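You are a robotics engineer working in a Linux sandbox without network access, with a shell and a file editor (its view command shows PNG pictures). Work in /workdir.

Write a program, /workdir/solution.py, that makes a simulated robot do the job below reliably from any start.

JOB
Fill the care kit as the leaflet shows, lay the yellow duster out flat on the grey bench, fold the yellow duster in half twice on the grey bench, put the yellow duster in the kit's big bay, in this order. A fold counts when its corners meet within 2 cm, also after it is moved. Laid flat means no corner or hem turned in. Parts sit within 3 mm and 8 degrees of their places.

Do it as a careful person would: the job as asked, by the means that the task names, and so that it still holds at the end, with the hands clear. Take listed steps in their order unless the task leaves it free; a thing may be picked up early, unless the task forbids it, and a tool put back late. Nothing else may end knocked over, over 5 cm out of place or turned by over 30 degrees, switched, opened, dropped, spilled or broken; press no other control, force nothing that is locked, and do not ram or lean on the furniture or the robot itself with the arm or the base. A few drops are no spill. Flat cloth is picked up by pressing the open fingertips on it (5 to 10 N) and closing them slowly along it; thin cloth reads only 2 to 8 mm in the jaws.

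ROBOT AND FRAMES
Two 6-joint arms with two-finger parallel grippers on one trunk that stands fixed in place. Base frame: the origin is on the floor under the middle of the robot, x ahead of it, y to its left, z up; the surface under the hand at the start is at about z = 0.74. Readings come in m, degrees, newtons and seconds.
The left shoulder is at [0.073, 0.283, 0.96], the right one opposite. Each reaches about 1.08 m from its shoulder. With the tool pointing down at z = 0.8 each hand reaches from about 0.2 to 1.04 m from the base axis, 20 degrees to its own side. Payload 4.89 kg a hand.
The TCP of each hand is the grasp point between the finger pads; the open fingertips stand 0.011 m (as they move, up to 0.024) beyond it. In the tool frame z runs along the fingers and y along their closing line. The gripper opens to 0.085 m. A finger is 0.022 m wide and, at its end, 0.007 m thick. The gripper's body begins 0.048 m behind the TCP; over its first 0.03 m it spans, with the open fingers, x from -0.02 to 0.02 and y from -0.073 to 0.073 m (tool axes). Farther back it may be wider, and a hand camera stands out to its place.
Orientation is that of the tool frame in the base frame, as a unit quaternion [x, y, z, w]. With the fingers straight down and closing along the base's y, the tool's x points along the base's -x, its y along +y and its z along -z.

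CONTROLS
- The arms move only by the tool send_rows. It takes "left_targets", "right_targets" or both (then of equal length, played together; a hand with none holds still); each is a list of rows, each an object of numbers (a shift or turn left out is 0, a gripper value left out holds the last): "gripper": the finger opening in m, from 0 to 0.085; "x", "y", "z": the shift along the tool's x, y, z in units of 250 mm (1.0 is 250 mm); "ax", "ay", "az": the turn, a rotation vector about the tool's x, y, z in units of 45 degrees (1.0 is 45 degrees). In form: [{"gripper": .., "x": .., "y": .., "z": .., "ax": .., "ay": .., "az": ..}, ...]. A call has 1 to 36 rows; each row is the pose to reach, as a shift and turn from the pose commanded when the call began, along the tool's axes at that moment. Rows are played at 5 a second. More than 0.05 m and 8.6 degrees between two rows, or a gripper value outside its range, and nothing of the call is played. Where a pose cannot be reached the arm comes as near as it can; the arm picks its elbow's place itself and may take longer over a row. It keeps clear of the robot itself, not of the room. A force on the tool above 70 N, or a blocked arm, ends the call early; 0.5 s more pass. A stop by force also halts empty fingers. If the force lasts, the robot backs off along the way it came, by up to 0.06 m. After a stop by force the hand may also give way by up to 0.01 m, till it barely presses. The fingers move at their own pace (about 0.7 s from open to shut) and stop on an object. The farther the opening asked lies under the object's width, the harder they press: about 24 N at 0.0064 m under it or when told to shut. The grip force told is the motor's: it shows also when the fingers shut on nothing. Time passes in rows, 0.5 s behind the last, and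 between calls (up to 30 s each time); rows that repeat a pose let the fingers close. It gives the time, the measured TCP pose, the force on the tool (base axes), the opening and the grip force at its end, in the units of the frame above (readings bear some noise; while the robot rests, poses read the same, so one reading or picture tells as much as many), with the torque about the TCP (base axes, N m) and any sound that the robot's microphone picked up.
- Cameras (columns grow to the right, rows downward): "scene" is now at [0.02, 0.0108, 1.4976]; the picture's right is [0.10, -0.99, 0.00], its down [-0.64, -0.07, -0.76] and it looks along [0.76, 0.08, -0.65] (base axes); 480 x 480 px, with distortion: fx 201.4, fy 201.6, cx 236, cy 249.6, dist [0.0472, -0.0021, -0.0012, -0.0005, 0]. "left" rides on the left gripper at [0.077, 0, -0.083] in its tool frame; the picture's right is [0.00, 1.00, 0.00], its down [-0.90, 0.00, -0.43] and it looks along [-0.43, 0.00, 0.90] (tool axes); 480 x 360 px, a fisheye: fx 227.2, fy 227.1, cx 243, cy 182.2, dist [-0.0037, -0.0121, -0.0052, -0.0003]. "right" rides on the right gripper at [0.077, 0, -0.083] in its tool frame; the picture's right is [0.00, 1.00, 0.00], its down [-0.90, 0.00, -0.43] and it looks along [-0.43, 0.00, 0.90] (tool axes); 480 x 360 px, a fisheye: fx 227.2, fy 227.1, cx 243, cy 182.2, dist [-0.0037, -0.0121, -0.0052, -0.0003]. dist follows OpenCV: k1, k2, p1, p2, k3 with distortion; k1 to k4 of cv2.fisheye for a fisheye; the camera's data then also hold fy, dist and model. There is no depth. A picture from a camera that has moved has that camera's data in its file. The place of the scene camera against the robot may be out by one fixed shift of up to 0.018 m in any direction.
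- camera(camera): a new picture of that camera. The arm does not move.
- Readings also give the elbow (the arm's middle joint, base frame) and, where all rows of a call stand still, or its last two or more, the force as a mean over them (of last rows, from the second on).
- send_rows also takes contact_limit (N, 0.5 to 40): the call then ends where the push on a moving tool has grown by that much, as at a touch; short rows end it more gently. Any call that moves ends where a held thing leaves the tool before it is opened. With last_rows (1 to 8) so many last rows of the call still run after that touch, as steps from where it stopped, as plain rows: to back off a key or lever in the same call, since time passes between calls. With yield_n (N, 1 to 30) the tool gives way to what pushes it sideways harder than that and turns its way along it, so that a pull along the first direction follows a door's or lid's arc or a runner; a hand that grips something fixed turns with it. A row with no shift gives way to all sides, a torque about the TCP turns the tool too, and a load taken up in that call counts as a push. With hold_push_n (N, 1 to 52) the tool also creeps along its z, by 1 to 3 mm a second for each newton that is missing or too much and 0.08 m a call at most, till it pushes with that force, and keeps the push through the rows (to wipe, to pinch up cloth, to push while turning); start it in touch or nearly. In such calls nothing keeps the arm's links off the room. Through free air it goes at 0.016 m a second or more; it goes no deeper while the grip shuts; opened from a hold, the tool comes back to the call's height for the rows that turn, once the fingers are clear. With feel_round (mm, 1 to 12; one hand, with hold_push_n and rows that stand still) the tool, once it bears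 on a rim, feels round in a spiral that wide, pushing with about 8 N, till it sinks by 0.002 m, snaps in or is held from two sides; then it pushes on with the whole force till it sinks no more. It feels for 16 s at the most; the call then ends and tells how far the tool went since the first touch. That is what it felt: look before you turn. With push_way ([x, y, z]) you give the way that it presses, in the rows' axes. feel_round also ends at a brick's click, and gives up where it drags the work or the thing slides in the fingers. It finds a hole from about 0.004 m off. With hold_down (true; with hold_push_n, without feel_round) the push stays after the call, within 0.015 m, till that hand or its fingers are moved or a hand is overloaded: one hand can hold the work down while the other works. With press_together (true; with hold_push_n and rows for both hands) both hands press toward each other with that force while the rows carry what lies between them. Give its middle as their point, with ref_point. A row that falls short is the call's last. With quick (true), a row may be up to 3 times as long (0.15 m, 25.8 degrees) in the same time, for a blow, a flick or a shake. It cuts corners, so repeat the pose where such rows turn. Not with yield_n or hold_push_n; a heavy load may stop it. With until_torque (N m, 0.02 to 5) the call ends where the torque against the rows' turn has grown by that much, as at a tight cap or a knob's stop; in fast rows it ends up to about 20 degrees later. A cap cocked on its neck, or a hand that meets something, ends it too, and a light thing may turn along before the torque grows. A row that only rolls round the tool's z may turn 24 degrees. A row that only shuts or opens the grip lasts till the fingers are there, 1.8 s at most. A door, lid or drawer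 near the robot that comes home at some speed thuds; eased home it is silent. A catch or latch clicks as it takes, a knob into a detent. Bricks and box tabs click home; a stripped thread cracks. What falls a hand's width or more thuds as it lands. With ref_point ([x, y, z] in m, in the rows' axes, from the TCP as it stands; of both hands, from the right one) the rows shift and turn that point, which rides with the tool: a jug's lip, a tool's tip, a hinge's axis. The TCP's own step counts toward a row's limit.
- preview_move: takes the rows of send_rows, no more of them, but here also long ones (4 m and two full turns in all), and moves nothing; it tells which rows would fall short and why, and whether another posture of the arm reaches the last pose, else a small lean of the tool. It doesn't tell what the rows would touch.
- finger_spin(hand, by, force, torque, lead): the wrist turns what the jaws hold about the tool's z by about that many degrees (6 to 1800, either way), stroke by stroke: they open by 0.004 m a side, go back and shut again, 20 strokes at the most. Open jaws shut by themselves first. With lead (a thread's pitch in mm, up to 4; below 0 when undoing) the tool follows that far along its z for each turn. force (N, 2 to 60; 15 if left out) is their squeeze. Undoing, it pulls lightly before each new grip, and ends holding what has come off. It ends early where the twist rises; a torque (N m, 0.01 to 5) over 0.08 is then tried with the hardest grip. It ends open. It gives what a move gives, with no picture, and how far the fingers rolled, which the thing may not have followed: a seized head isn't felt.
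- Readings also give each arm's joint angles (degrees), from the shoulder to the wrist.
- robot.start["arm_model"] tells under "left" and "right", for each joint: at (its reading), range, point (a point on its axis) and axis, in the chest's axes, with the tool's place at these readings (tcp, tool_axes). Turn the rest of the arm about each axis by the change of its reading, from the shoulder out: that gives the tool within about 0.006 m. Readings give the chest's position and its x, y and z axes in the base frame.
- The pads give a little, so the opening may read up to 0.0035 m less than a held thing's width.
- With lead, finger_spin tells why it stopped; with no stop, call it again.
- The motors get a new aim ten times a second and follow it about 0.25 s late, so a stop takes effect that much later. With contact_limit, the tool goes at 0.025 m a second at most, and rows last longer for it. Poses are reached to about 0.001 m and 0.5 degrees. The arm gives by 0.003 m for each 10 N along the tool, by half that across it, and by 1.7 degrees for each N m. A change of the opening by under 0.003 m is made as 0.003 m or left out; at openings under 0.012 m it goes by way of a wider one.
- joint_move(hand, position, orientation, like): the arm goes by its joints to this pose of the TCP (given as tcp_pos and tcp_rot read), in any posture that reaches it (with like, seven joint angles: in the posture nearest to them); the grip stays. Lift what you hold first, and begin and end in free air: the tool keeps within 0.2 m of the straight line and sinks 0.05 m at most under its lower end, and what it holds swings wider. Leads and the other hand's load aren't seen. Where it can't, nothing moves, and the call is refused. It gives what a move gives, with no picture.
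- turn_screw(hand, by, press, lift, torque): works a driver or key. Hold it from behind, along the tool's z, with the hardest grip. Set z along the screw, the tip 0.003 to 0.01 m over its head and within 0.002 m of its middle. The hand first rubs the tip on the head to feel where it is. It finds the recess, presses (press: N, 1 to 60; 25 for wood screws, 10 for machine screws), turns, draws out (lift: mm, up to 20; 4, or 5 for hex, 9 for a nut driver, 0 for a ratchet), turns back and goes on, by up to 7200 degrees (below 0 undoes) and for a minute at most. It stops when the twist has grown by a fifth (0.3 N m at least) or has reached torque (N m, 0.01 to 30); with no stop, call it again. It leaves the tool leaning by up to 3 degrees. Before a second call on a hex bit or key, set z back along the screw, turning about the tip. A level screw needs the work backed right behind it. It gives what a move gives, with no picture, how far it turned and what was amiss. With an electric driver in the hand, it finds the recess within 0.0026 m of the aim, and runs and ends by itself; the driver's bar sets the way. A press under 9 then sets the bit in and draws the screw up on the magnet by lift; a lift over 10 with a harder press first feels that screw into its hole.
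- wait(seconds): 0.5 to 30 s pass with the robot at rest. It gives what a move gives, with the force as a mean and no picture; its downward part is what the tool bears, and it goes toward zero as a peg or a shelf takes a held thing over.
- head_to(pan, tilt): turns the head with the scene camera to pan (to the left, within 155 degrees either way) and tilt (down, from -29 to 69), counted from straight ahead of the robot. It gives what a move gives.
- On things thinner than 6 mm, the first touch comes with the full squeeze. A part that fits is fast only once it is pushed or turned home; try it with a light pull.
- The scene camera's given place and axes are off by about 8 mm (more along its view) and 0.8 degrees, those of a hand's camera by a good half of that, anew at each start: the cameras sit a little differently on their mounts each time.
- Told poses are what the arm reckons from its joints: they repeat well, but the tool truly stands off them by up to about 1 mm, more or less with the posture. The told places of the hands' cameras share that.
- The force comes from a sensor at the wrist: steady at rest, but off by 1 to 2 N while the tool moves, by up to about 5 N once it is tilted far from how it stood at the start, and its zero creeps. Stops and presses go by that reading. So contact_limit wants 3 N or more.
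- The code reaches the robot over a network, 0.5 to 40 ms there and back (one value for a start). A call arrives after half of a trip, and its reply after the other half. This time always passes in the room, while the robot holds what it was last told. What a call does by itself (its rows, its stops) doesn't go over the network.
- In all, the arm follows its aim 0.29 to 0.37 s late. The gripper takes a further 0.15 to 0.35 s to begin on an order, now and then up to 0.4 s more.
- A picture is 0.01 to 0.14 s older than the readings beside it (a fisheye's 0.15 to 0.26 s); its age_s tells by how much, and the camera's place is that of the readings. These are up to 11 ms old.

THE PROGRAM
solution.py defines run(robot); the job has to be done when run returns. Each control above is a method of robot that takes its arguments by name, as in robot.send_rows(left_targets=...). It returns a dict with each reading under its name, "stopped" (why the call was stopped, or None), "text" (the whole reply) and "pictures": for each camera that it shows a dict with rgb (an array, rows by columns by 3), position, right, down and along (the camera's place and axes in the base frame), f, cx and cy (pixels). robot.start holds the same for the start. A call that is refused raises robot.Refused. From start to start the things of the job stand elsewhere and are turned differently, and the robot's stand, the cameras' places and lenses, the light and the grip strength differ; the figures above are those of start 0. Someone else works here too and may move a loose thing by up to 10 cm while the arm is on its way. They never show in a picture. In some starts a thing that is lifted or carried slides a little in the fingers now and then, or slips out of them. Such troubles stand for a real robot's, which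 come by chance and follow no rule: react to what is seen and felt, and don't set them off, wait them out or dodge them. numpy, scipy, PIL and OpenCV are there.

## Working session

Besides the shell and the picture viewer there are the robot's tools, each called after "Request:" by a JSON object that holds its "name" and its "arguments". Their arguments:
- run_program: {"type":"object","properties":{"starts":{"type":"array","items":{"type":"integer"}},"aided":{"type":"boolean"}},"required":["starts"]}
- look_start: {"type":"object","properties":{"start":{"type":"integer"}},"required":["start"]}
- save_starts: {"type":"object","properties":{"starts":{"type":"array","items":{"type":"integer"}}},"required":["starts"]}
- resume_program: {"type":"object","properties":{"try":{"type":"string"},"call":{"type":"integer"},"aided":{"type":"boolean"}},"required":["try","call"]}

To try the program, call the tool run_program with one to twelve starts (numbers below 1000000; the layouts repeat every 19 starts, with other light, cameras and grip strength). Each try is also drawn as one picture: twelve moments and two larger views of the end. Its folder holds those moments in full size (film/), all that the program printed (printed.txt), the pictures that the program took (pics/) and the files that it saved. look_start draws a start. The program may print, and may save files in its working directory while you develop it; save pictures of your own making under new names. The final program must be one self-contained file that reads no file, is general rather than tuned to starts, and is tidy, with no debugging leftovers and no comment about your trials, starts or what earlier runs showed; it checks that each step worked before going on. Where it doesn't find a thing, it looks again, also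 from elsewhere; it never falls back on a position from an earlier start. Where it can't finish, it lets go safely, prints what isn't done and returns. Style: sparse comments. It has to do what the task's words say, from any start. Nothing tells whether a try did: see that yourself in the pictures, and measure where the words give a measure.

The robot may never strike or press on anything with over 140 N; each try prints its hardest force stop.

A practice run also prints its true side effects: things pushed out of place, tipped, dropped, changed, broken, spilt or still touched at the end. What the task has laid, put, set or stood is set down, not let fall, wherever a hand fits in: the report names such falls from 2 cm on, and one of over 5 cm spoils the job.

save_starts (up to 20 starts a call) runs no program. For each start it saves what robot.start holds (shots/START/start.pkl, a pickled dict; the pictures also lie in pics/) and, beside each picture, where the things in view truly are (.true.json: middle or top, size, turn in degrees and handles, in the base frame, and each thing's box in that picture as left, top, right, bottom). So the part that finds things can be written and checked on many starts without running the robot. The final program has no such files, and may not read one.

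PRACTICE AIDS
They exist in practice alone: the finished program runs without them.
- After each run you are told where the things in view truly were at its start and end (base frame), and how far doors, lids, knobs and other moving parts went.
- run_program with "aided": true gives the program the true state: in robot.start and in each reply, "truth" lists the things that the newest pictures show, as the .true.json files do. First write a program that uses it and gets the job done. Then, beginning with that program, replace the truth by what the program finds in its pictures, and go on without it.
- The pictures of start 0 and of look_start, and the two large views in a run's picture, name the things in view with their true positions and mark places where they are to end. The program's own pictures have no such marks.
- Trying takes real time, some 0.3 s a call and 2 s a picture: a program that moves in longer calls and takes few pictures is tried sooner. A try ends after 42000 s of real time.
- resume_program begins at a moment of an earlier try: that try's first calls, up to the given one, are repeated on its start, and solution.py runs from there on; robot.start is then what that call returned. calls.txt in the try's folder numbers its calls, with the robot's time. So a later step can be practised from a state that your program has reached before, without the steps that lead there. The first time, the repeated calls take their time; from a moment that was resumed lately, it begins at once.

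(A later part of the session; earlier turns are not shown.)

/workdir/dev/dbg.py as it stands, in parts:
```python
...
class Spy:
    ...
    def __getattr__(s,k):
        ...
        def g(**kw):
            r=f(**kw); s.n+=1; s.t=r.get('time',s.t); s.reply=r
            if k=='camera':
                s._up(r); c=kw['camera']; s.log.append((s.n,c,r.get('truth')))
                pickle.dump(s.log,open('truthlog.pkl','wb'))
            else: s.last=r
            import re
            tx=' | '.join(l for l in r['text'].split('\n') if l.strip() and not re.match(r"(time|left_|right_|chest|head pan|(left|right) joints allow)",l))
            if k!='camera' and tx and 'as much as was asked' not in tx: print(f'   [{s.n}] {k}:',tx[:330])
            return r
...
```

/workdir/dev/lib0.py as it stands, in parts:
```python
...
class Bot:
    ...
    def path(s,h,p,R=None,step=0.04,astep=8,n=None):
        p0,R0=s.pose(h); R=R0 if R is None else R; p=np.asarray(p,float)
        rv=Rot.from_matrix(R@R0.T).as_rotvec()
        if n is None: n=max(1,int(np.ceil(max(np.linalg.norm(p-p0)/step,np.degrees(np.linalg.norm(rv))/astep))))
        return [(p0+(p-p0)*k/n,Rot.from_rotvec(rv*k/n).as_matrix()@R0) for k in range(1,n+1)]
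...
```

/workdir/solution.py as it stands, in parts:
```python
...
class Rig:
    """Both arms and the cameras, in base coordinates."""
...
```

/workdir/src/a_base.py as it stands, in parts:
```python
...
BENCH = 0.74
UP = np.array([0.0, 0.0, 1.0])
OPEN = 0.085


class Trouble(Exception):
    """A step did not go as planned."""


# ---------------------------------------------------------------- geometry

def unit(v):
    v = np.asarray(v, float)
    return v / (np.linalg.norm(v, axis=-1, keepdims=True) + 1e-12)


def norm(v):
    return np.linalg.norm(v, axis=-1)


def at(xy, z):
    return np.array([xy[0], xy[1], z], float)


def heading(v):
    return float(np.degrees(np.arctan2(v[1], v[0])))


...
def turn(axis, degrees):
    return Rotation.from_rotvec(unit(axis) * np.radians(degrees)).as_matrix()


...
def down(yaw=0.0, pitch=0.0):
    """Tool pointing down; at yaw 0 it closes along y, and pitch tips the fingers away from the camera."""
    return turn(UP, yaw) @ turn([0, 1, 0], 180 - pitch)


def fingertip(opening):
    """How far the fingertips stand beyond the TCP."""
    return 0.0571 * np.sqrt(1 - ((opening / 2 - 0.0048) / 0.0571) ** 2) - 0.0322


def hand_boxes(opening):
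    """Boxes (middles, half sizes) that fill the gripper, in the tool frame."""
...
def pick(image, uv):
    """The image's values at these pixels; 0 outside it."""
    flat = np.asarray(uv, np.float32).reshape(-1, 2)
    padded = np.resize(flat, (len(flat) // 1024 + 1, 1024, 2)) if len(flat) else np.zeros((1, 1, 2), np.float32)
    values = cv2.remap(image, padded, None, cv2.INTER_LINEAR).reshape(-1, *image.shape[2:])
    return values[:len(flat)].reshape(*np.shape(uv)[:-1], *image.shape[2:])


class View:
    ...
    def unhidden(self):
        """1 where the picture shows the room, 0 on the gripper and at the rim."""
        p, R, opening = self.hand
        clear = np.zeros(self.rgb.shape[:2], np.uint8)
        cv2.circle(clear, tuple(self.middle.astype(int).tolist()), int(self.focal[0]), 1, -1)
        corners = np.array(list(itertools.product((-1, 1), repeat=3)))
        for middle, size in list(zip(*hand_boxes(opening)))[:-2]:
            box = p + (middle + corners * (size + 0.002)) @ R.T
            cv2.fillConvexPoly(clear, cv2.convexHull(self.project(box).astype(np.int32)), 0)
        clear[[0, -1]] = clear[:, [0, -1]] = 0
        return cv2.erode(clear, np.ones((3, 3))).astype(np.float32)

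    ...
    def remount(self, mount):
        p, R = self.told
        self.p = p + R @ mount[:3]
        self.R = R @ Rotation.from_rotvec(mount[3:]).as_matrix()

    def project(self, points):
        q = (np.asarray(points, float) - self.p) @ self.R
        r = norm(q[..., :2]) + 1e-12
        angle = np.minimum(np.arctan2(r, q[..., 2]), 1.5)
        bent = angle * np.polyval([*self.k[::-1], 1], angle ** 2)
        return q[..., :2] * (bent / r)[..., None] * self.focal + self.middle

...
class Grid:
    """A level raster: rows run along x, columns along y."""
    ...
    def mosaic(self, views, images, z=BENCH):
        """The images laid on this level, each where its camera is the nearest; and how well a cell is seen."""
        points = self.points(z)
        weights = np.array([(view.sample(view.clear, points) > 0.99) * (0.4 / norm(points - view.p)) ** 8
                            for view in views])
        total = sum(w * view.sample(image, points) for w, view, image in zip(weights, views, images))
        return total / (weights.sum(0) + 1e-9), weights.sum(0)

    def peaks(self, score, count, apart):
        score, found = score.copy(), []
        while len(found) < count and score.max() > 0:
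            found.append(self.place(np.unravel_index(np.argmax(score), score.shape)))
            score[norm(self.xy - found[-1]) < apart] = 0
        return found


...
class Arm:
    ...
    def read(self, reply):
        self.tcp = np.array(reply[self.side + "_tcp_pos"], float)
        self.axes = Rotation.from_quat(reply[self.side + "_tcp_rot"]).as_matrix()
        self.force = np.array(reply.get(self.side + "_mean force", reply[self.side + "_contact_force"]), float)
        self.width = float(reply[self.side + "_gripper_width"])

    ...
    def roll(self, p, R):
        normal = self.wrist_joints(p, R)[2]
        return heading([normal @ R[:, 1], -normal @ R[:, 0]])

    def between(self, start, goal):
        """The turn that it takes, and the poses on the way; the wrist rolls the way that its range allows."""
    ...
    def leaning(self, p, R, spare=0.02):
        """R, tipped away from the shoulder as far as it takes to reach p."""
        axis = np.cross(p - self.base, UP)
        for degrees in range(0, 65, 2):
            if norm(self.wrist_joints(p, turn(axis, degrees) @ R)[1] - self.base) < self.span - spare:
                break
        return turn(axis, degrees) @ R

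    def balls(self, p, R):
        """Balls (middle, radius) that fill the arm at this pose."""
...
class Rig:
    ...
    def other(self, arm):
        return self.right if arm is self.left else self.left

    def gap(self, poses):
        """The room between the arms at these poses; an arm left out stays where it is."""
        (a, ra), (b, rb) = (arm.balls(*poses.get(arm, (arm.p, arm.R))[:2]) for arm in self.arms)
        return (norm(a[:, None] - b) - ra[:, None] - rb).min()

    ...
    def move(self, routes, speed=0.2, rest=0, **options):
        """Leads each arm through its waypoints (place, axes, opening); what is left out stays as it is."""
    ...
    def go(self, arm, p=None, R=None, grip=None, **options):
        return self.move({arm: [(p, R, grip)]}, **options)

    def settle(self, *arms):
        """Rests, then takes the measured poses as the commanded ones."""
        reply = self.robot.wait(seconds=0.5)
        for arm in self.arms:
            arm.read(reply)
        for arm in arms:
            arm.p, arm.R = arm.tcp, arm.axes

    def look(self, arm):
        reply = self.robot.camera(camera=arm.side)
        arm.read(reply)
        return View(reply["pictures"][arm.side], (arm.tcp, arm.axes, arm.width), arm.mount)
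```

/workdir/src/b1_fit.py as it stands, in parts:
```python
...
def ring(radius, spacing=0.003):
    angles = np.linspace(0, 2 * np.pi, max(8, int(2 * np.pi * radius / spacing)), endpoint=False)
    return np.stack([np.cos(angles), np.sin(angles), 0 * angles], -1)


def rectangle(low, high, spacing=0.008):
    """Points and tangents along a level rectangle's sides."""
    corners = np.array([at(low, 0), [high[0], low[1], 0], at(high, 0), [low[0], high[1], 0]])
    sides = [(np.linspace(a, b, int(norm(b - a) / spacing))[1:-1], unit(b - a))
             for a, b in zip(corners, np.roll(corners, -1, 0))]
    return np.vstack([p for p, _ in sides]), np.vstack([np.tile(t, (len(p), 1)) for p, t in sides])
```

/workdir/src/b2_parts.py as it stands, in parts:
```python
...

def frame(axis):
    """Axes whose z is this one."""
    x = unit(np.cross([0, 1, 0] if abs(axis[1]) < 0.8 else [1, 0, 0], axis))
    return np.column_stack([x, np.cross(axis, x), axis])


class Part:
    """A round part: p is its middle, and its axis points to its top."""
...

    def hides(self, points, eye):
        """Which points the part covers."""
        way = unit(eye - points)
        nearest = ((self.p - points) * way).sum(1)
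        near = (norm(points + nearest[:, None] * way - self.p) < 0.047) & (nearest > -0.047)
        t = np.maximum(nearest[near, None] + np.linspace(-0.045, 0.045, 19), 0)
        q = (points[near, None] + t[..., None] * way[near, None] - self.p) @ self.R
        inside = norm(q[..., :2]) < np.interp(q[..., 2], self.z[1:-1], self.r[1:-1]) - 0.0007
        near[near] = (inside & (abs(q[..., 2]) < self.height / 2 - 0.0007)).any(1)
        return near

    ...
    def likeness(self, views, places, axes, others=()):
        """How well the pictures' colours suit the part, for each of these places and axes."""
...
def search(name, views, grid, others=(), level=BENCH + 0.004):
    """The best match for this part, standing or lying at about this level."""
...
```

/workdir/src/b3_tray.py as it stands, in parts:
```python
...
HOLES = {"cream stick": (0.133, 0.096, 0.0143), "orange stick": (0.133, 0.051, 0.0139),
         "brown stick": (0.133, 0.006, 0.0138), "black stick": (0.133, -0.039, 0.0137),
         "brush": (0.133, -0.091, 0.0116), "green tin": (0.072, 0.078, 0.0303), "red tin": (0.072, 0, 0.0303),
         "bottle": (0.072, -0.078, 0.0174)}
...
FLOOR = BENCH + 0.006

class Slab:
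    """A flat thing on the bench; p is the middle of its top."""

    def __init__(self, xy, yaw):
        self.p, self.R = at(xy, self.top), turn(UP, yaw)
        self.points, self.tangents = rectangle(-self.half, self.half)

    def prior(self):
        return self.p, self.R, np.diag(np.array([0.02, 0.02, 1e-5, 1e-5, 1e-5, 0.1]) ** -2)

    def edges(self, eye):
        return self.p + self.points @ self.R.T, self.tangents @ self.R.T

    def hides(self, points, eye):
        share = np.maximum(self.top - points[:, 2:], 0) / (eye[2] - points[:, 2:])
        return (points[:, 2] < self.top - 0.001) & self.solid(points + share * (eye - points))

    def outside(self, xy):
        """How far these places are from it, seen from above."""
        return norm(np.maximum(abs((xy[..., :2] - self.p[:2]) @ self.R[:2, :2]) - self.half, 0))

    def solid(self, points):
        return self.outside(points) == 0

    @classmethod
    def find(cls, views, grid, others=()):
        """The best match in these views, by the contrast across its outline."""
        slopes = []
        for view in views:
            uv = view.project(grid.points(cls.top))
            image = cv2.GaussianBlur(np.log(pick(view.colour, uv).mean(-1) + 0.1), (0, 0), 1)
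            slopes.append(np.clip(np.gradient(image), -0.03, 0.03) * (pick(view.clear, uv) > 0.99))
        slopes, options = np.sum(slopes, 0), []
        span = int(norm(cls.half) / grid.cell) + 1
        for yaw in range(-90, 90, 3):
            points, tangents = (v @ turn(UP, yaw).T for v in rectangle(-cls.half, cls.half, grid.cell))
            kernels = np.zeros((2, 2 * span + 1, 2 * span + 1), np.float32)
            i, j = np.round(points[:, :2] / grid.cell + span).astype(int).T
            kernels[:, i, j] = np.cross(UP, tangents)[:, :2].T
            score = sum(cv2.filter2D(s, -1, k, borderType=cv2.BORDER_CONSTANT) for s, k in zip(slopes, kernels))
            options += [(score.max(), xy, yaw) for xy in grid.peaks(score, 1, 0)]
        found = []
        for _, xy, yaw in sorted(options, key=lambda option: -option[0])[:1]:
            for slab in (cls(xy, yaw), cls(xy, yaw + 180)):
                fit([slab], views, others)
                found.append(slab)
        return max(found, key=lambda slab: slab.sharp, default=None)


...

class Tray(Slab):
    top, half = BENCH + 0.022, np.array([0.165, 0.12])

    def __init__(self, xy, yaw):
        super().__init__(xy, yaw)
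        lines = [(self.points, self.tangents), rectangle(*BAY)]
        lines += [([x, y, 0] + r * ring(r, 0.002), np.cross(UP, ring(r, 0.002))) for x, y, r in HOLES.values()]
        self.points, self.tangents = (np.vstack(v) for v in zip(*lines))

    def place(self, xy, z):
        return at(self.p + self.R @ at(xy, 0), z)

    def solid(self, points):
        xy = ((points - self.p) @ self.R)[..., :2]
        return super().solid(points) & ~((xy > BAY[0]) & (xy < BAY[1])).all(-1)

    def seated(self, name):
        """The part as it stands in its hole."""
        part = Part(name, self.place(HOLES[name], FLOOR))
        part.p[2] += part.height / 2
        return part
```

View /workdir/dev/a.png

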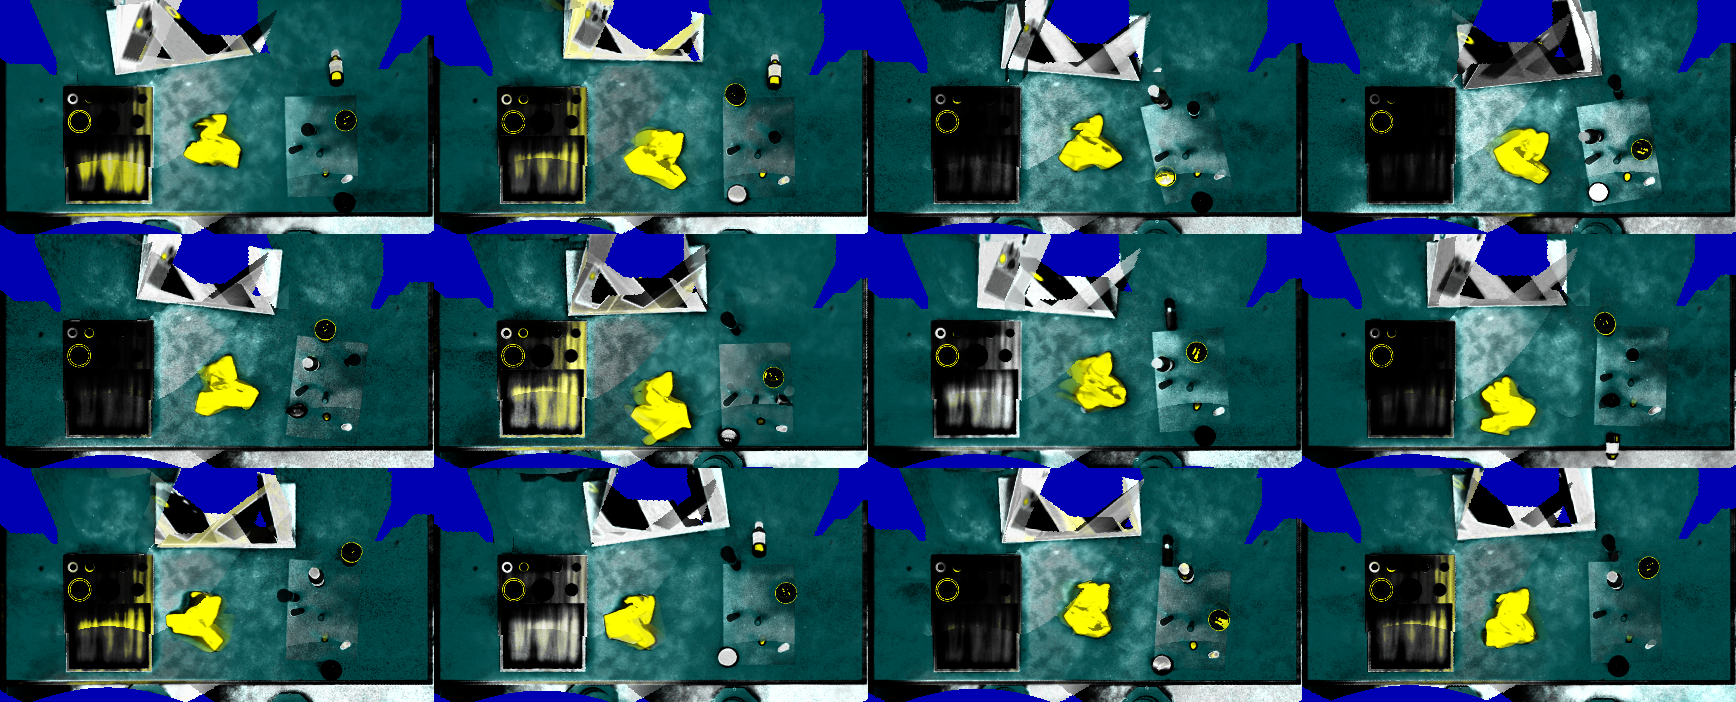

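```bash
cd /workdir && python3 - <<'EOF'
s=open('src/b3_tray.py').read()
a=s.index('class Slab:'); b=s.index('class Tray(Slab):')
s=s[:a]+'''class Slab:
    """A rectangular thing on the bench; p is the middle of its outline, which lies at the level top."""
    yaws = range(-90, 90, 3)

    def __init__(self, xy, yaw):
        self.p, self.R = at(xy, self.top), turn(UP, yaw)
        self.points, self.tangents = self.outline(0.008)

    @classmethod
    def outline(cls, spacing):
        return rectangle(-cls.half, cls.half, spacing)

    def prior(self):
        return self.p, self.R, np.diag(np.array([0.02, 0.02, 1e-5, 1e-5, 1e-5, 0.1]) ** -2)

    def edges(self, eye):
        return self.p + self.points @ self.R.T, self.tangents @ self.R.T

    def hides(self, points, eye):
        share = np.maximum(self.top - points[:, 2:], 0) / (eye[2] - points[:, 2:])
        return (points[:, 2] < self.top - 0.001) & self.solid(points + share * (eye - points))

    def local(self, xy):
        return (np.asarray(xy)[..., :2] - self.p[:2]) @ self.R[:2, :2]

    def place(self, xy, z):
        return at(self.p + self.R @ at(xy, 0), z)

    def outside(self, xy):
        """How far these places are from it, seen from above."""
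        return norm(np.maximum(abs(self.local(xy)) - self.half, 0))

    def solid(self, points):
        return self.outside(points) == 0

    @classmethod
    def find(cls, views, grid, others=()):
        """The best match in these views, by the step from dark to light across its outline."""
        slopes = 0
        for view in views:
            uv = view.project(grid.points(cls.top))
            image = cv2.GaussianBlur(pick(view.tint, uv)[..., 0], (0, 0), 1)
            slopes = slopes + np.clip(np.gradient(image), -0.03, 0.03) * (pick(view.clear, uv) > 0.99)
        span, options = int(norm(cls.half) / grid.cell) + 1, []
        for yaw in cls.yaws:
            points, tangents = (v @ turn(UP, yaw).T for v in cls.outline(grid.cell))
            kernels = np.zeros((2, 2 * span + 1, 2 * span + 1), np.float32)
            i, j = np.round(points[:, :2] / grid.cell + span).astype(int).T
            kernels[:, i, j] = np.cross(UP, tangents)[:, :2].T
            score = sum(cv2.filter2D(s, -1, k, borderType=cv2.BORDER_CONSTANT) for s, k in zip(slopes, kernels))
            options += [(score.max(), cls(xy, yaw)) for xy in grid.peaks(score, 1, 0)]
        found = [slab for _, slab in sorted(options, key=lambda option: -option[0])[:2]]
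        for slab in found:
            fit([slab], views, others)
        return max(found, key=lambda slab: slab.sharp, default=None)


class Board(Slab):
    top, half = BENCH + 0.008, np.array([0.15, 0.105])


class Leaflet(Slab):
    """It stands like a tent, and is found by the foot of its face."""
    top, half, yaws = BENCH, np.array([0.097, 0.21]), range(-39, 40, 2)

    @classmethod
    def outline(cls, spacing):
        points, tangents = super().outline(spacing)
        foot = points[:, 0] < 0.001 - cls.half[0]
        return points[foot], tangents[foot]

    def skin(self):
        x, y = np.meshgrid(np.linspace(-1, 1, 31), np.linspace(-1, 1, 25))
        return self.p + np.dstack([x * self.half[0], y * self.half[1], 0.268 * (1 - abs(x))]).reshape(-1, 3) @ self.R.T


'''+s[b:]
s=s.replace('''    top, half = BENCH + 0.022, np.array([0.165, 0.12])
''','''    top, half, yaws = BENCH + 0.022, np.array([0.165, 0.12]), range(-180, 180, 3)
''')
s=s.replace('''    def place(self, xy, z):
        return at(self.p + self.R @ at(xy, 0), z)

    def solid(self, points):
        xy = ((points - self.p) @ self.R)[..., :2]
''','''    def solid(self, points):
        xy = self.local(points)
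''')
s+='''

def bench_front(views):
    """The x of the bench's front edge, where its wooden trim meets the grey top."""
    grid = Grid([0.25, -0.6], [0.75, 0.7], 0.002)
    tint, seen = grid.mosaic(views, [view.tint[..., 2] for view in views])
    steps = -np.diff(cv2.GaussianBlur(tint.clip(0, 0.3), (0, 0), 1), axis=0) * (seen[1:] > 0) * (seen[:-1] > 0)
    return grid.low[0] + grid.cell * steps.sum(1).argmax() - 0.002
'''
open('src/b3_tray.py','w').write(s)
s=open('src/b2_parts.py').read()
s=s.replace('''    def hides(self, points, eye):''','''    def moved(self, shift, spin=np.eye(3)):
        return Part(self.name, self.p + shift, spin @ self.axis)

    def distance(self, points):
        q = (points - self.p) @ self.R
        return norm(np.maximum(np.stack([norm(q[..., :2]) - self.radius, abs(q[..., 2]) - self.height / 2], -1), 0))

    def rims(self):
        """Points round its foot, its widest part and its top."""
        rings = [ring(1, 0.4) * self.r[k] + self.z[k] * UP for k in (1, np.argmax(self.r), -2)]
        return self.p + np.vstack(rings) @ self.R.T

    def hides(self, points, eye):''')
open('src/b2_parts.py','w').write(s)
EOF
cat > src/b4_scene.py <<'EOF'


# ---------------------------------------------------------------- the scene

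class Scene:
    """What is known of the bench, and moves that keep clear of it."""

    def __init__(self, rig):
        self.rig, self.parts = rig, {}
        self.duster = np.zeros((0, 3))
        self.tray = self.board = self.leaflet = None

    def survey(self):
        """Finds the things on the bench, and where the cameras really sit on the hands."""
        rig, left, right = self.rig, self.rig.left, self.rig.right
        whole = Grid([0.3, -0.8], [1.2, 0.8], 0.004)
        for x, y in (0.56, 0.3), (0.68, 0.34), (0.5, 0.42), (0.62, 0.2):
            high = {arm: at([x, arm.sign * y], 1.07) for arm in rig.arms}
            rig.move({arm: [(at(arm.p, max(arm.p[2], 1.06)),), (p, arm.leaning(p, down()), OPEN)]
                      for arm, p in high.items()}, rest=2)
            views = [rig.look(arm) for arm in rig.arms]
            self.tray, self.board = Tray.find(views[:1], whole), Board.find(views[1:], whole)
            if self.tray and self.board and self.tray.sharp > 0.5 and self.board.sharp > 0.4:
                break
        else:
            raise Trouble("the kit's tray and the parts board are not in sight")
        self.front = bench_front(views)
        behind = Grid([self.front + 0.25, -0.6], [self.front + 0.75, 0.7], 0.004)
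        self.leaflet = Leaflet.find(views, behind)
        self.update()

        holes = self.tray.place((0.06, 0), BENCH)
        of_tray = self.views(left, [(holes - [0.06, 0, 0], 0, 0.27), (holes, 75, 0.14), (holes, -75, 0.14),
                                    (holes + [0.03, 0, 0], 0, 0.14)])
        self.tray = Tray.find(of_tray, whole)
        fit([self.tray], of_tray, mount=left.mount)
        self.park(left)
        of_parts = self.views(right, [(self.board.p + [x, y, 0], yaw, height) for x, y, yaw, height in (
            (-0.06, 0, 0, 0.26), (0, -0.03, 80, 0.21), (0, 0.03, -80, 0.21), (0.1, -0.02, 0, 0.22))])
        self.board = Board.find(of_parts, whole)
        fit([self.board], of_parts, mount=right.mount)
        around = Grid([self.front - 0.03, self.board.p[1] - 0.3], self.board.p + 0.33, 0.003)
        found = sum((search(name, of_parts, around) for name in HOLES), [])
        for part in sorted(found, key=lambda part: -part.mark):
            if part.mark > SURE and part.name not in self.parts and all(
                    norm(part.p - other.p) > 0.02 for other in self.parts.values()):
                self.parts[part.name] = part
        for part in self.parts.values():
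            self.seat(part)
        fit([self.board, *self.parts.values()], of_parts, reaches=(0.002, 0.001, 0.001), mount=right.mount)
        for view, arm in zip(views, rig.arms):
            view.remount(arm.mount)
        views += of_tray + of_parts
        self.front = bench_front(views)
        self.leaflet = Leaflet.find(views, behind)
        self.chart_duster(views)

    def chart_duster(self, views):
        grid = Grid([self.front, -0.7], [self.front + 0.55, 0.7], 0.005)
        yellow, seen = grid.mosaic(views, [view.yellow() for view in views], BENCH + 0.01)
        mask = (yellow > 0.5) & (self.tray.outside(grid.xy) > 0.005) & (self.leaflet.outside(grid.xy) > 0.01)
        for part in self.parts.values():
            mask &= norm(grid.xy - part.p[:2]) > 0.04
        mask = cv2.morphologyEx(mask.astype(np.uint8), cv2.MORPH_OPEN, np.ones((5, 5)))
        height = np.minimum(0.03 + 2 * grid.cell * cv2.distanceTransform(mask, cv2.DIST_L2, 3), 0.08)
        cells = (mask > 0) & (np.indices(mask.shape) % 2 == 0).all(0)
        self.duster = np.vstack([np.column_stack([grid.xy[cells], BENCH + s * height[cells]]) for s in (0.4, 1)])
        self.update()

    def update(self, without=None):
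        """Gathers points on all that the hands have to keep clear of."""
        skins = [part.skin(0.007)[0] for part in self.others(without)]
        self.cloud = np.vstack([self.duster, self.leaflet.skin(), *skins])

    def others(self, name):
        return [part for part in self.parts.values() if part.name != name]

    def level(self, points):
        """The height of what carries things at these places."""
        z = np.where(np.asarray(points)[..., 0] < self.front - 0.01, 0, BENCH)
        z = np.where(self.board.solid(points), Board.top, z)
        z = np.where(self.tray.outside(points) == 0, FLOOR, z)
        return np.where(self.tray.solid(points), Tray.top, z)

    def seat(self, part):
        """Holds a part that rests on one level to that level in further fits."""
        rims = part.rims()
        levels = self.level(rims)
        sink = rims[:, 2].min() - levels.max()
        if np.ptp(levels) == 0 and abs(sink) < 0.005 and (abs(part.axis[2]) > 0.99 or abs(part.axis[2]) < 0.1):
            if abs(part.axis[2]) > 0.99:
                part.R = frame(np.sign(part.axis[2]) * UP)
                part.slack = np.diag(np.array([0.02, 0.02, 0.0003, 0.002, 0.002, 0.1]) ** -2)
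            part.p[2] -= part.rims()[:, 2].min() - levels.max()

    def room(self, arm, p, R, opening, held=None):
        """The least distance from the arm, and from what it holds, to the things around; and to what is below."""
        middles, sizes = hand_boxes(opening)
        near = self.cloud[norm(self.cloud - p + 0.08 * R[:, 2]) < 0.23]
        gaps = [0.1, norm(np.maximum(abs(((near - p) @ R)[:, None] - middles) - sizes, 0)).min(initial=1)]
        centres, radii = (v[18:54] for v in arm.balls(p, R))
        gaps.append((norm(self.cloud[self.cloud[:, 2] > 0.85][::3, None] - centres) - radii).min(initial=1))
        gaps.append((norm(np.maximum(np.column_stack([centres[:, 0] - 0.2, abs(centres[:, 1]) - 0.25]), 0)) - radii).min())
        points = p + (middles[:, None] + sizes[:, None] * CORNERS).reshape(-1, 3) @ R.T
        if held:
            gaps.append(held.distance(near).min(initial=1))
            points = np.vstack([points, held.rims()])
        return min(gaps), min((points[:, 2] - self.level(points)).min(), (centres[:, 2] - radii).min() - Tray.top)

    def travel(self, arm, p, R, opening=None, held=None, rest=2):
        """Goes up, over and down to this pose, no higher than it has to."""
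        wide = max(arm.grip, opening or 0) if held is None else 2 * held.radius
        for z in np.arange(max(arm.p[2], p[2]), 1.25, 0.012):
            ends = [(at(q, z), arm.leaning(at(q, z), S, 0.012)) for q, S in ((arm.p, arm.R), (p, R))]
            angle, pose = arm.between(*ends)
            poses = [pose(s) for s in np.linspace(0, 1, 2 + int(max(norm(p - arm.p) / 0.02, angle / 10)))]
            carried = [held and held.moved(q + S @ arm.R.T @ (held.p - arm.p) - held.p, S @ arm.R.T) for q, S in poses]
            if all(min(self.room(arm, *pose, wide, part)) > 0.012 for pose, part in zip(poses, carried)):
                break
        else:
            raise Trouble("the %s hand has no free way" % arm.side)
        if min(self.rig.gap({arm: pose}) for pose in (*poses, (p, R))) < 0.05:
            if not self.park(self.rig.other(arm)):
                raise Trouble("the arms are in each other's way")
        self.rig.move({arm: [ends[0], (*ends[1], opening), (p, R)]}, speed=0.13 if held else 0.22, rest=rest)

    def park(self, arm):
        """Takes the arm off to its own side; tells whether it had to move."""
        p = at([0.45, arm.sign * 0.5], 1.02)
        if norm(arm.p - p) < 0.02:
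            return False
        top = at(arm.p, max(arm.p[2], 0.92))
        self.rig.go(arm, top, arm.leaning(top, arm.R, 0.012))
        self.travel(arm, p, down(), rest=0)
        return True

    def views(self, arm, wishes):
        """Pictures from above these places (place, yaw, height of the hand), as far as the hand can get there."""
        views = []
        for xy, yaw, height in wishes:
            for back in np.arange(0, 0.3, 0.02):
                p = at(xy[:2] - back * unit(xy - arm.base)[:2], BENCH + height)
                R = arm.leaning(p, down(yaw))
                if arm.reaches(p, R) and R[2, 2] < -0.8 and min(self.room(arm, p, R, OPEN)) > 0.02:
                    self.travel(arm, p, R, OPEN)
                    views.append(self.rig.look(arm))
                    break
        if not views:
            raise Trouble("the %s hand cannot get a view" % arm.side)
        return views

    def nearest(self, xy):
        return min(self.rig.arms, key=lambda arm: norm(arm.base[:2] - xy[:2]))
EOF
cat > src/b5_kit.py <<'EOF'


# ---------------------------------------------------------------- filling the kit

# The width that the jaws meet, and the heights on the part where its fingertips end from above and cross it aslant.
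HOLDS = {"stick": (0.0156, 0.04, 0.052), "brush": (0.0288, 0.056, 0.066), "tin": (0.05, 0.021, 0.026),
         "bottle": (0.034, 0.032, 0.042)}


def aligning(a, b):
    """The least turn that takes direction a to b."""
    return turn(np.cross(a, b), heading([a @ b, norm(np.cross(a, b))]))


class Grasp:
    """A way to take a part: the hand's axes, and how far the fingertips pass the axis at some height on it."""

    def __init__(self, arm, part, R, height, past, play):
        self.arm, self.R, self.height, self.past = arm, R, height, past
        self.width = HOLDS[part.name.split()[-1]][0]
        self.opening = min(OPEN, self.width + 2 * play)
        self.aim(part)

    def aim(self, part):
        self.part = part
        crossing = part.p + part.axis * (self.height - part.height / 2)
        self.p = crossing + self.R[:, 2] * (self.past - fingertip(self.width))

    def after(self, p, spin):
        """The hand's pose that has turned the part by spin and brought its middle to p."""
        return p + spin @ (self.p - self.part.p), spin @ self.R


class Kit:
    def __init__(self, scene):
        self.scene, self.rig = scene, scene.rig
        self.held = None

    def fill(self):
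        for _ in range(3):
            for name in HOLES:
                if not self.is_home(name):
                    self.bring_home(name)
            if self.inspect():
                return
        raise Trouble("not all parts sit in the kit")

    def is_home(self, name):
        part = self.scene.parts.get(name)
        return part is not None and norm(part.p - self.scene.tray.seated(name).p) < 0.003 and part.axis[2] > 0.993

    def inspect(self):
        """Looks at the tray anew, and at each part in its hole."""
        scene = self.scene
        holes = scene.tray.place((0.08, 0), BENCH)
        views = scene.views(self.rig.left, [(holes, 60, 0.15), (holes, -60, 0.15), (holes + [0.03, 0, 0], 0, 0.15)])
        self.follow_tray(views)
        for name in HOLES:
            part = scene.tray.seated(name)
            part.slack = np.diag(np.array([0.003, 0.003, 0.003, 0.05, 0.05, 0.1]) ** -2)
            if part.settle(views, [scene.tray, *scene.others(name)], (0.003, 0.002, 0.001)) > LIKELY:
                scene.parts[name] = part
            else:
                scene.parts.pop(name, None)
        return all(map(self.is_home, HOLES))

    def follow_tray(self, views, others=()):
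        """Fits the tray to these views, finding it anew if it was moved; tells how far it went."""
        scene, old = self.scene, self.scene.tray
        home = [name for name in HOLES if self.is_home(name)]
        tray = Tray(old.p, heading(old.R[:, 0]))
        fit([tray], views, [*others, *map(old.seated, home)], (0.003, 0.002, 0.001, 0.001))
        if tray.sharp < 0.6:
            tray = Tray.find(views, Grid(old.p - 0.35, old.p + 0.35, 0.004), others)
            if tray is None or tray.sharp < 0.55:
                raise Trouble("the tray is not in sight")
        scene.tray = tray
        scene.parts.update({name: tray.seated(name) for name in home})
        return norm(tray.p - old.p)

    def bring_home(self, name):
        scene = self.scene
        last = scene.parts[name].p if name in scene.parts else scene.board.p
        for _ in range(14):
            try:
                if name not in scene.parts:
                    self.seek(name, last)
                if self.is_home(name):
                    return
                last = scene.parts[name].p
                scene.update(name)
                self.advance(scene.parts[name])
            except Trouble as trouble:
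                print("%s: %s" % (name, trouble))
                if self.held:
                    last = self.held.arm.tcp
                    self.abandon()
                scene.parts.pop(name, None)
            scene.update()
        raise Trouble("the %s is not in the kit" % name)

    def seek(self, name, last):
        """Looks for a part: first where it was last, then all over the bench."""
        scene = self.scene
        sweep = [at([scene.front + x, y], 0) for x in (0.13, 0.35) for y in scene.tray.p[1] + np.arange(0.2, -0.9, -0.25)]
        for place in (last, *sorted(sweep, key=lambda p: norm(p[:2] - last[:2]))):
            views = scene.views(scene.nearest(place), [(place - [0.02, 0, 0], 0, 0.23), (place - [0, 0.03, 0], 70, 0.2),
                                                       (place + [0, 0.03, 0], -70, 0.2)])
            grid = Grid([max(place[0] - 0.25, scene.front - 0.03), place[1] - 0.25], place + 0.25, 0.003)
            for level in BENCH + 0.004, Tray.top:
                found = search(name, views, grid, scene.others(name), level)
                if found and found[0].mark > SURE:
                    scene.seat(found[0])
                    found[0].settle(views, [scene.tray, *scene.others(name)], (0.002, 0.001))
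                    scene.parts[name] = found[0]
                    return
        raise Lost("the %s is nowhere to be seen" % name)

    def advance(self, part):
        """One carry: into its hole if the left hand can do that, else to where and how it serves better."""
        left = self.rig.left
        grasps = self.grasps(part)
        if part.axis[2] > 0.998:
            seated = self.scene.tray.seated(part.name)
            direct = self.choose([g for g in grasps if g.arm is left], [seated.p], UP)
            if direct:
                self.take(direct[0])
                return self.insert(direct[1])
        for axis in [UP] if part.axis[2] > 0.7 else [UP, None] if part.axis[2] > -0.7 else [None]:
            plan = self.choose_stage(part, grasps, axis)
            if plan:
                self.take(plan[0])
                return self.set_down(*plan[1:])
        raise Trouble("no hand can take it")

    def grasps(self, part):
        """The ways to take the part where it is, the best first."""
        _, tips, crossing = HOLDS[part.name.split()[-1]]
        level = float(self.scene.level(part.rims()).max())
        options = []
        if abs(part.axis[2]) > 0.7:
            upright = part.axis[2] > 0
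            for yaw, pitch in itertools.product(range(-180, 180, 15), (0, 15, 30) if upright else (-45,)):
                R = aligning(UP, part.axis * np.sign(part.axis[2])) @ down(yaw, pitch)
                options.append((R, tips + 0.0003 * pitch if upright else crossing, 0, 0.0003 * pitch + 2e-5 * abs(yaw)))
        else:
            for lean, side in itertools.product((0, 42, 52), (0, 180)):
                R = turn(np.cross(UP, part.axis), lean) @ down(heading(part.axis) + side)
                sin, cos = np.sin(np.radians(lean)), np.cos(np.radians(lean))
                past = min(0.014, (min(part.p[2] - level, part.radius) - 0.002 - 0.011 * sin) / cos)
                options.append((R, crossing, past, 0))
        grasps = []
        for arm, (R, height, past, cost) in itertools.product(self.rig.arms, options):
            for play in 0.012, 0.008, 0.005:
                grasp = Grasp(arm, part, R, height, past, play)
                if not (arm.reaches(grasp.p, R) and arm.reaches(grasp.p - 0.04 * R[:, 2], R, 0.008)):
                    break
                around, below = self.scene.room(arm, grasp.p, R, grasp.opening)
                if around > 0.002 and below > 0.001:
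                    grasp.worth = min(around, 0.02) + play - cost
                    grasps.append(grasp)
                    break
        return sorted(grasps, key=lambda grasp: -grasp.worth)

    def choose(self, grasps, places, axis):
        """The best grasp, and the turn and place to go with it, that bring the part's axis to this one."""
        best = None
        for grasp in grasps[:8]:
            arm = grasp.arm
            tipped = aligning(grasp.part.axis, axis)
            for (k, place), yaw in itertools.product(enumerate(places), range(-180, 180, 15) if axis[2] else [0]):
                spin = turn(UP, yaw) @ tipped
                p, R = grasp.after(place, spin)
                worth = grasp.worth - 0.002 * k - 6e-5 * abs(arm.roll(p, R)) - 1e-5 * abs(yaw)
                if R[2, 2] > -0.6 or best and worth + 0.02 < best[0]:
                    continue
                if arm.reaches(p, R) and arm.reaches(p + 0.03 * UP, R, 0.008):
                    around, below = self.scene.room(arm, p, R, grasp.width + 0.016)
                    worth += min(around, 0.02)
                    if around > 0.004 and below > 0.002 and (not best or worth > best[0]):
                        best = worth, grasp, spin, place
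        return best and best[1:]

    def choose_stage(self, part, grasps, axis):
        """A plan to put the part down within the left hand's reach: upright, or lying with its top to the robot."""
        scene, left = self.scene, self.rig.left
        grid = Grid([scene.front + 0.05, -0.4], [scene.front + 0.42, 0.5], 0.015)
        xy = grid.xy.reshape(-1, 2)
        margin = 0.012 + (part.radius if axis is UP else 0.05)
        xy = xy[np.ptp(scene.level(xy[:, None] + margin * ring(1, 0.5)[:, :2]), axis=1) == 0]
        xy = xy[(scene.level(xy) < Tray.top) & (norm(xy - left.base[:2]) < 0.88)]
        free = np.array([norm(scene.cloud[:, :2] - spot).min() for spot in xy])
        cost = (norm(xy - part.p[:2]) + norm(xy - scene.tray.place(HOLES[part.name], 0)[:2])
                - 6 * np.minimum(free, 0.08) + 0.1 * (scene.level(xy) == Board.top))
        for arm in self.rig.arms:
            own = [grasp for grasp in grasps if grasp.arm is arm]
            spots = []
            for k in np.argsort(cost):
                if free[k] > margin and norm(xy[k] - arm.base[:2]) < 0.89 and all(norm(xy[k] - s) > 0.04 for s in spots):
                    spots.append(xy[k])
            rise = part.height / 2 if axis is UP else part.radius
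            places = [at(spot, scene.level(spot) + rise) for spot in spots[:5]]
            for way in [UP] if axis is UP else map(toward, (180, 150, -150, 120, -120)):
                plan = self.choose(own, places, way)
                if plan:
                    return plan
        return None

    def take(self, grasp):
        scene, rig, arm, name = self.scene, self.rig, grasp.arm, grasp.part.name
        others = [scene.tray, *scene.others(name)]
        back = grasp.R[:, 2] * (0.045 if grasp.part.radius > 0.02 else 0.07)
        scene.update()
        scene.travel(arm, grasp.p - back, arm.leaning(grasp.p - back, grasp.R, 0.008), OPEN)
        scene.update(name)
        views = []
        for opening in OPEN, grasp.opening, grasp.opening:
            views.append(rig.look(arm))
            part = grasp.part.moved(0)
            part.slack = grasp.part.slack
            scene.seat(part)
            part.settle(views, others)
            if part.mark < LIKELY or part.likeness(views[-1:], [part.p], [part.axis], others)[0] < 0.15:
                raise Trouble("it is not where it was")
            grasp.aim(part)
            if opening == OPEN:
                rig.go(arm, grasp.p - 0.6 * back, grasp.R, grasp.opening, rest=1)
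            if norm(grasp.p - arm.p) < 0.0012:
                break
            self.held = grasp
            if rig.go(arm, grasp.p, rest=2, contact_limit=6):
                raise Trouble("the hand touched something on its way to it")
        self.held = grasp
        rig.go(arm, grip=max(grasp.width - 0.007, 0), rest=1)
        if not -0.006 < arm.width - grasp.width < 0.003:
            raise Trouble("the jaws did not close on it")
        grasp.p, grasp.R = arm.tcp, arm.axes
        grasp.part.p -= grasp.R[:, 1] * ((grasp.part.p - grasp.p) @ grasp.R[:, 1])
        del scene.parts[name]
        rig.go(arm, arm.p + 0.012 * UP, speed=0.06)

    def carried(self):
        """The held part, where the hand has it now."""
        grasp, arm = self.held, self.held.arm
        spin = arm.R @ grasp.R.T
        return grasp.part.moved(arm.p + spin @ (grasp.part.p - grasp.p) - grasp.part.p, spin)

    def check_hold(self):
        """Looks at the part in the hand, and notes how it has slid."""
        grasp, arm = self.held, self.held.arm
        view = self.rig.look(arm)
        arm.p, arm.R = arm.tcp, arm.axes
        if arm.width < grasp.width - 0.008:
            raise Trouble("it slipped out of the hand")
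        for give, reaches in (1, (0.002, 0.001)), (8, (0.008, 0.005, 0.003, 0.002, 0.001)):
            part = self.carried()
            axes = np.kron(np.eye(2), arm.R)
            sigma = np.array([0.0003 * give, 0.0001, 0.0003 * give, 0.001, 0.004 * give, 0.004 * give])
            part.slack = axes @ np.diag(sigma ** -2) @ axes.T
            if part.settle([view], (), reaches) > SURE:
                break
        if part.mark > LIKELY:
            grasp.part, grasp.p, grasp.R = part, arm.p, arm.R
        return view

    def lower(self, depth, limit=3.5):
        """Goes down until the part bears on something; tells whether it does."""
        arm = self.held.arm
        stopped = self.rig.go(arm, arm.p - depth * UP, speed=0.008, contact_limit=limit)
        if stopped and arm.width < self.held.width - 0.008:
            raise Trouble("it slipped out of the hand")
        return bool(stopped)

    def set_down(self, spin, place):
        scene, grasp, arm = self.scene, self.held, self.held.arm
        axis = spin @ grasp.part.axis
        axis = UP if axis[2] > 0.7 else unit(at(axis, 0))
        p, R = grasp.after(place + 0.014 * UP, spin)
        scene.travel(arm, p, R, held=self.carried())
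        self.check_hold()
        part = self.carried()
        p, R = grasp.after(place, aligning(part.axis, axis) @ arm.R @ grasp.R.T)
        if self.rig.go(arm, p + 0.004 * UP, R, contact_limit=4) or not self.lower(0.016):
            print("%s: it did not touch down where expected" % part.name)
        self.let_go()

    def insert(self, spin):
        scene, rig, grasp, arm = self.scene, self.rig, self.held, self.held.arm
        name, depth = grasp.part.name, Tray.top - FLOOR
        for _ in range(4):
            p, R = grasp.after(scene.tray.seated(name).p + (depth + 0.013) * UP, spin)
            scene.travel(arm, p, R, held=self.carried())
            view = self.check_hold()
            went = self.follow_tray([view], [self.carried()])
            scene.update(name)
            spin = aligning(self.carried().axis, UP) @ arm.R @ grasp.R.T
            if went < 0.01:
                break
        p, R = grasp.after(scene.tray.seated(name).p, spin)
        rig.go(arm, p + (depth + 0.003) * UP, R, rest=2, contact_limit=5)
        self.lower(arm.p[2] - p[2] - depth + 0.004, 4)
        if arm.tcp[2] - p[2] > depth - 0.003:
            rig.play({arm: [(arm.p, arm.R, arm.grip)] * 4}, hold_push_n=10, feel_round=4,
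                     push_way=(arm.R.T @ -UP).tolist())
        if arm.tcp[2] - p[2] > depth - 0.004:
            raise Trouble("it did not find its hole")
        if arm.tcp[2] - p[2] > 0.004:
            rig.go(arm, at(arm.p, p[2] + 0.003), contact_limit=15)
        self.lower(arm.p[2] - p[2] + 0.004, 6)
        if arm.tcp[2] - p[2] > 0.002:
            rig.play({arm: [(arm.p, arm.R, arm.grip)] * 10}, hold_push_n=22, push_way=(arm.R.T @ -UP).tolist())
        self.let_go()
        part = scene.tray.seated(name)
        part.slack = np.diag(np.array([0.001, 0.001, 0.003, 0.02, 0.02, 0.1]) ** -2)
        if part.settle([rig.look(arm)], [scene.tray, *scene.others(name)], (0.003, 0.002, 0.001)) < LIKELY:
            raise Trouble("it is not seen in its hole")
        scene.parts[name] = part

    def let_go(self):
        grasp, arm = self.held, self.held.arm
        self.rig.settle(arm)
        self.rig.go(arm, arm.p + UP * np.clip(0.0003 * arm.force[2] - 0.0003, 0, 0.005))
        part = self.carried()
        self.rig.go(arm, grip=min(OPEN, grasp.width + 0.016), rest=1)
        self.held = None
        self.scene.seat(part)
        self.scene.parts[part.name] = part
        p = arm.p - arm.R[:, 2] * (0.04 if part.radius > 0.02 else 0.062)
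        self.rig.move({arm: [(arm.p - 0.03 * arm.R[:, 2],), (p, arm.leaning(p, arm.R, 0.008)), (None, None, OPEN)]},
                      speed=0.1, rest=1)

    def abandon(self):
        """Puts down whatever is still in the hand, and backs away."""
        grasp, arm = self.held, self.held.arm
        self.rig.settle(arm)
        if arm.grip < grasp.width and arm.width > grasp.width - 0.008:
            self.lower(np.clip(self.carried().rims()[:, 2].min() - BENCH + 0.01, 0.005, 0.2))
        self.let_go()
EOF
python3 - <<'EOF'
s=open('/workdir/src/a_base.py').read()
s=s.replace('''OPEN = 0.085

''','''OPEN = 0.085
CORNERS = np.array(list(itertools.product((-1, 1), repeat=3)))

''',1)
s=s.replace('''        corners = np.array(list(itertools.product((-1, 1), repeat=3)))
''','').replace("(middle + corners * (size","(middle + CORNERS * (size")
s=s.replace('''    """A step did not go as planned."""
''','''    """A step did not go as planned."""


class Lost(Exception):
    """A thing of the job cannot be found any more."""
''')
open('/workdir/src/a_base.py','w').write(s)
s=open('/workdir/src/b2_parts.py').read()
s=s.replace('''

def frame(axis):''','''SURE, LIKELY = 0.45, 0.3


def frame(axis):''').replace("}\nSURE","}\nSURE")
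open('/workdir/src/b2_parts.py','w').write(s)
EOF
grep -n "SURE, LIKELY" -B3 -A3 src/b2_parts.py; mv src/c_cloth.py dev/c_old.py
```

```text
20-    "bottle": [(0, 16.6, "amber"), (20.5, 17.1, "cream"), (51.5, 17.1, "amber"), (55.5, 16.8, "amber"),
21-               (67, 9, "amber"), (69.5, 9, "white"), (69.6, 10.6, "white"), (84, 10.5, "white")],
22-}
23:SURE, LIKELY = 0.45, 0.3
24-
25-
26-def frame(axis):
```

```bash
cd /workdir && cat > dev/kitlog.py <<'EOF'
from dbg import *
TN=dict(zip(HOLES,['cream filler stick','orange filler stick','brown filler stick','black filler stick','round wax brush','green wax tin','red wax tin','oil bottle']))
SPY=[None]
def mm(v): return np.round(np.array(v)*1000,1).tolist()
def err(part):
    t=SPY[0].T.get(TN[part.name])
    return 'no truth' if not t else 'err %s tilt %.0f/%s'%(mm(part.p-t['centre']),np.degrees(np.arccos(np.clip(part.axis[2],-1,1))),t['tilt'])
def hook(cls,name,before=None,after=None):
    f=getattr(cls,name)
    def g(self,*a,**k):
        if before: before(self,*a,**k)
        r=f(self,*a,**k)
        if after: after(self,r,*a,**k)
        return r
    setattr(cls,name,g)
say=lambda *a:SPY[0].say(*a)
def ang(R): return 'yaw %.0f lean %.0f'%(heading(R[:,1])-90,np.degrees(np.arccos(-R[2,2])))
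hook(Scene,'survey',after=lambda s,r:[say('front',round(s.front,3),'tray',s.tray.p,round(s.tray.sharp,2),'board',round(s.board.sharp,2),'leaflet',s.leaflet.p,round(heading(s.leaflet.R[:,0])),round(s.leaflet.sharp,2),(SPY[0].T.get('care kit leaflet') or {}).get('centre'),mm(s.rig.left.mount),mm(s.rig.right.mount))]+[print('    ',p.name,round(p.mark,2),err(p)) for p in s.parts.values()])
hook(Kit,'take',before=lambda s,g:say('TAKE',g.part.name,g.arm.side,g.part.p,ang(g.R),'open',round(g.opening,3),'worth',round(g.worth,3)),after=lambda s,r,g:say('  took w',g.arm.width,'mark %.2f'%g.part.mark,err(g.part)))
hook(Kit,'check_hold',after=lambda s,r:say('  hold mark %.2f'%getattr(s.held.part,'mark',0),'in hand',mm((s.held.part.p-s.held.p)@s.held.R),err(s.carried()),'w',s.held.arm.width))
hook(Kit,'set_down',before=lambda s,spin,place:say('SET',place,ang(spin@s.held.R)))
hook(Kit,'insert',before=lambda s,spin:say('INSERT',ang(spin@s.held.R)),after=lambda s,r,spin:[say('  home',s.is_home(p.name),'mark %.2f'%p.mark,mm(p.p-s.scene.tray.seated(p.name).p),err(p)) for p in list(s.scene.parts.values())[-1:]])
hook(Kit,'follow_tray',after=lambda s,r,*a:say('  tray went',mm(r),round(s.scene.tray.sharp,2)))
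hook(Kit,'lower',after=lambda s,r,*a:say('  lower',r,'foot',mm(s.carried().rims()[:,2].min()-BENCH),s.held.arm.force))
hook(Kit,'seek',before=lambda s,n,l:say('SEEK',n,l),after=lambda s,r,n,l:say('  found',s.scene.parts[n].p,'%.2f'%s.scene.parts[n].mark,err(s.scene.parts[n])))
hook(Kit,'inspect',after=lambda s,r:say('INSPECT',r,[(round(float(p.mark),2),mm(norm(p.p-s.scene.tray.seated(p.name).p)),round(np.degrees(np.arccos(p.axis[2])))) for p in s.scene.parts.values() if hasattr(p,'mark')]))
hook(Kit,'abandon',before=lambda s:say('ABANDON'))
EOF
cat > dev/exp11.py <<'EOF'
@quiet
def run(robot):
    spy=SPY[0]=Spy(robot); rig=Rig(spy); scene=Scene(rig); scene.survey(); Kit(scene).fill(); say('KIT DONE')
EOF
cat > dev/mk.sh <<'EOF'
#!/bin/bash
# dev build: sources + logging hooks + experiment
cd /workdir; (cat src/*.py; echo; echo "import sys; sys.path.insert(0,'/workdir/dev')"; for f in "$@"; do cat dev/$f; done) > solution.py; python3 -m py_compile solution.py && python3 -m pyflakes solution.py 2>/dev/null | grep -v "may be undefined\|unable to detect" | head
EOF
sed -i "s/if k!='camera' and tx and 'as much as was asked' not in tx: print/tx=re.sub(r'[^|]*as much as was asked[^|]*','',tx).strip(' |')\n            if k!='camera' and tx: print/" dev/dbg.py
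dev/mk.sh kitlog.py exp11.py; python3 -c "import pyflakes" 
```

```text
Traceback (most recent call last):
  File "<string>", line 1, in <module>
    import pyflakes
ModuleNotFoundError: No module named 'pyflakes'
```

Request:
{"name": "run_program", "arguments": {"starts": [21], "aided": true}}

```text
start 21: the program ran to its end; ended at 2 s after 2 calls; force stops 0; side effects: none; picture: runs/024_start21/film.png
truly, at the start (base frame, m): green wax tin middle [0.511, -0.24, 0.766], turned 22.0 degrees; red wax tin middle [0.444, -0.337, 0.764], turned 176.0 degrees; oil bottle middle [0.732, -0.236, 0.79], turned -5.0 degrees; cream filler stick middle [0.514, -0.383, 0.783], turned -76.0 degrees; orange filler stick middle [0.52, -0.326, 0.783], turned -76.0 degrees; brown filler stick middle [0.586, -0.238, 0.783], turned -76.0 degrees; black filler stick middle [0.591, -0.3, 0.783], turned -76.0 degrees; round wax brush middle [0.699, -0.319, 0.788], turned 16.0 degrees; yellow duster middle [0.604, -0.014, 0.762], its own corners [[0.658, 0.052, 0.741], [0.701, -0.037, 0.741], [0.585, 0.015, 0.797], [0.57, 0.09, 0.741]], 20% lying open; grey bench top [0.745, 0.01, 0.74], turned -90.0 degrees; kit's big bay top [0.544, 0.335, 0.746], turned -90.0 degrees; care kit tray middle [0.605, 0.335, 0.751], turned -90.0 degrees; polish parts board middle [0.601, -0.298, 0.744], turned -76.0 degrees; care kit leaflet middle [0.915, 0.045, 0.873], turned -95.0 degrees
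truly, at the end (base frame, m): green wax tin middle [0.511, -0.24, 0.766], turned 22.0 degrees; red wax tin middle [0.444, -0.337, 0.764], turned 176.0 degrees; oil bottle middle [0.732, -0.236, 0.79], turned -5.0 degrees; cream filler stick middle [0.514, -0.383, 0.783], turned -76.0 degrees; orange filler stick middle [0.52, -0.326, 0.783], turned -76.0 degrees; brown filler stick middle [0.586, -0.238, 0.783], turned -76.0 degrees; black filler stick middle [0.591, -0.3, 0.783], turned -76.0 degrees; round wax brush middle [0.699, -0.319, 0.788], turned 16.0 degrees; yellow duster middle [0.604, -0.014, 0.762], its own corners [[0.658, 0.052, 0.741], [0.701, -0.037, 0.741], [0.585, 0.015, 0.797], [0.57, 0.09, 0.741]], 20% lying open; grey bench top [0.745, 0.01, 0.74], turned -90.0 degrees; kit's big bay top [0.544, 0.335, 0.746], turned -90.0 degrees; polish parts board middle [0.601, -0.298, 0.744], turned -76.0 degrees; care kit tray middle [0.605, 0.335, 0.751], turned -90.0 degrees
```

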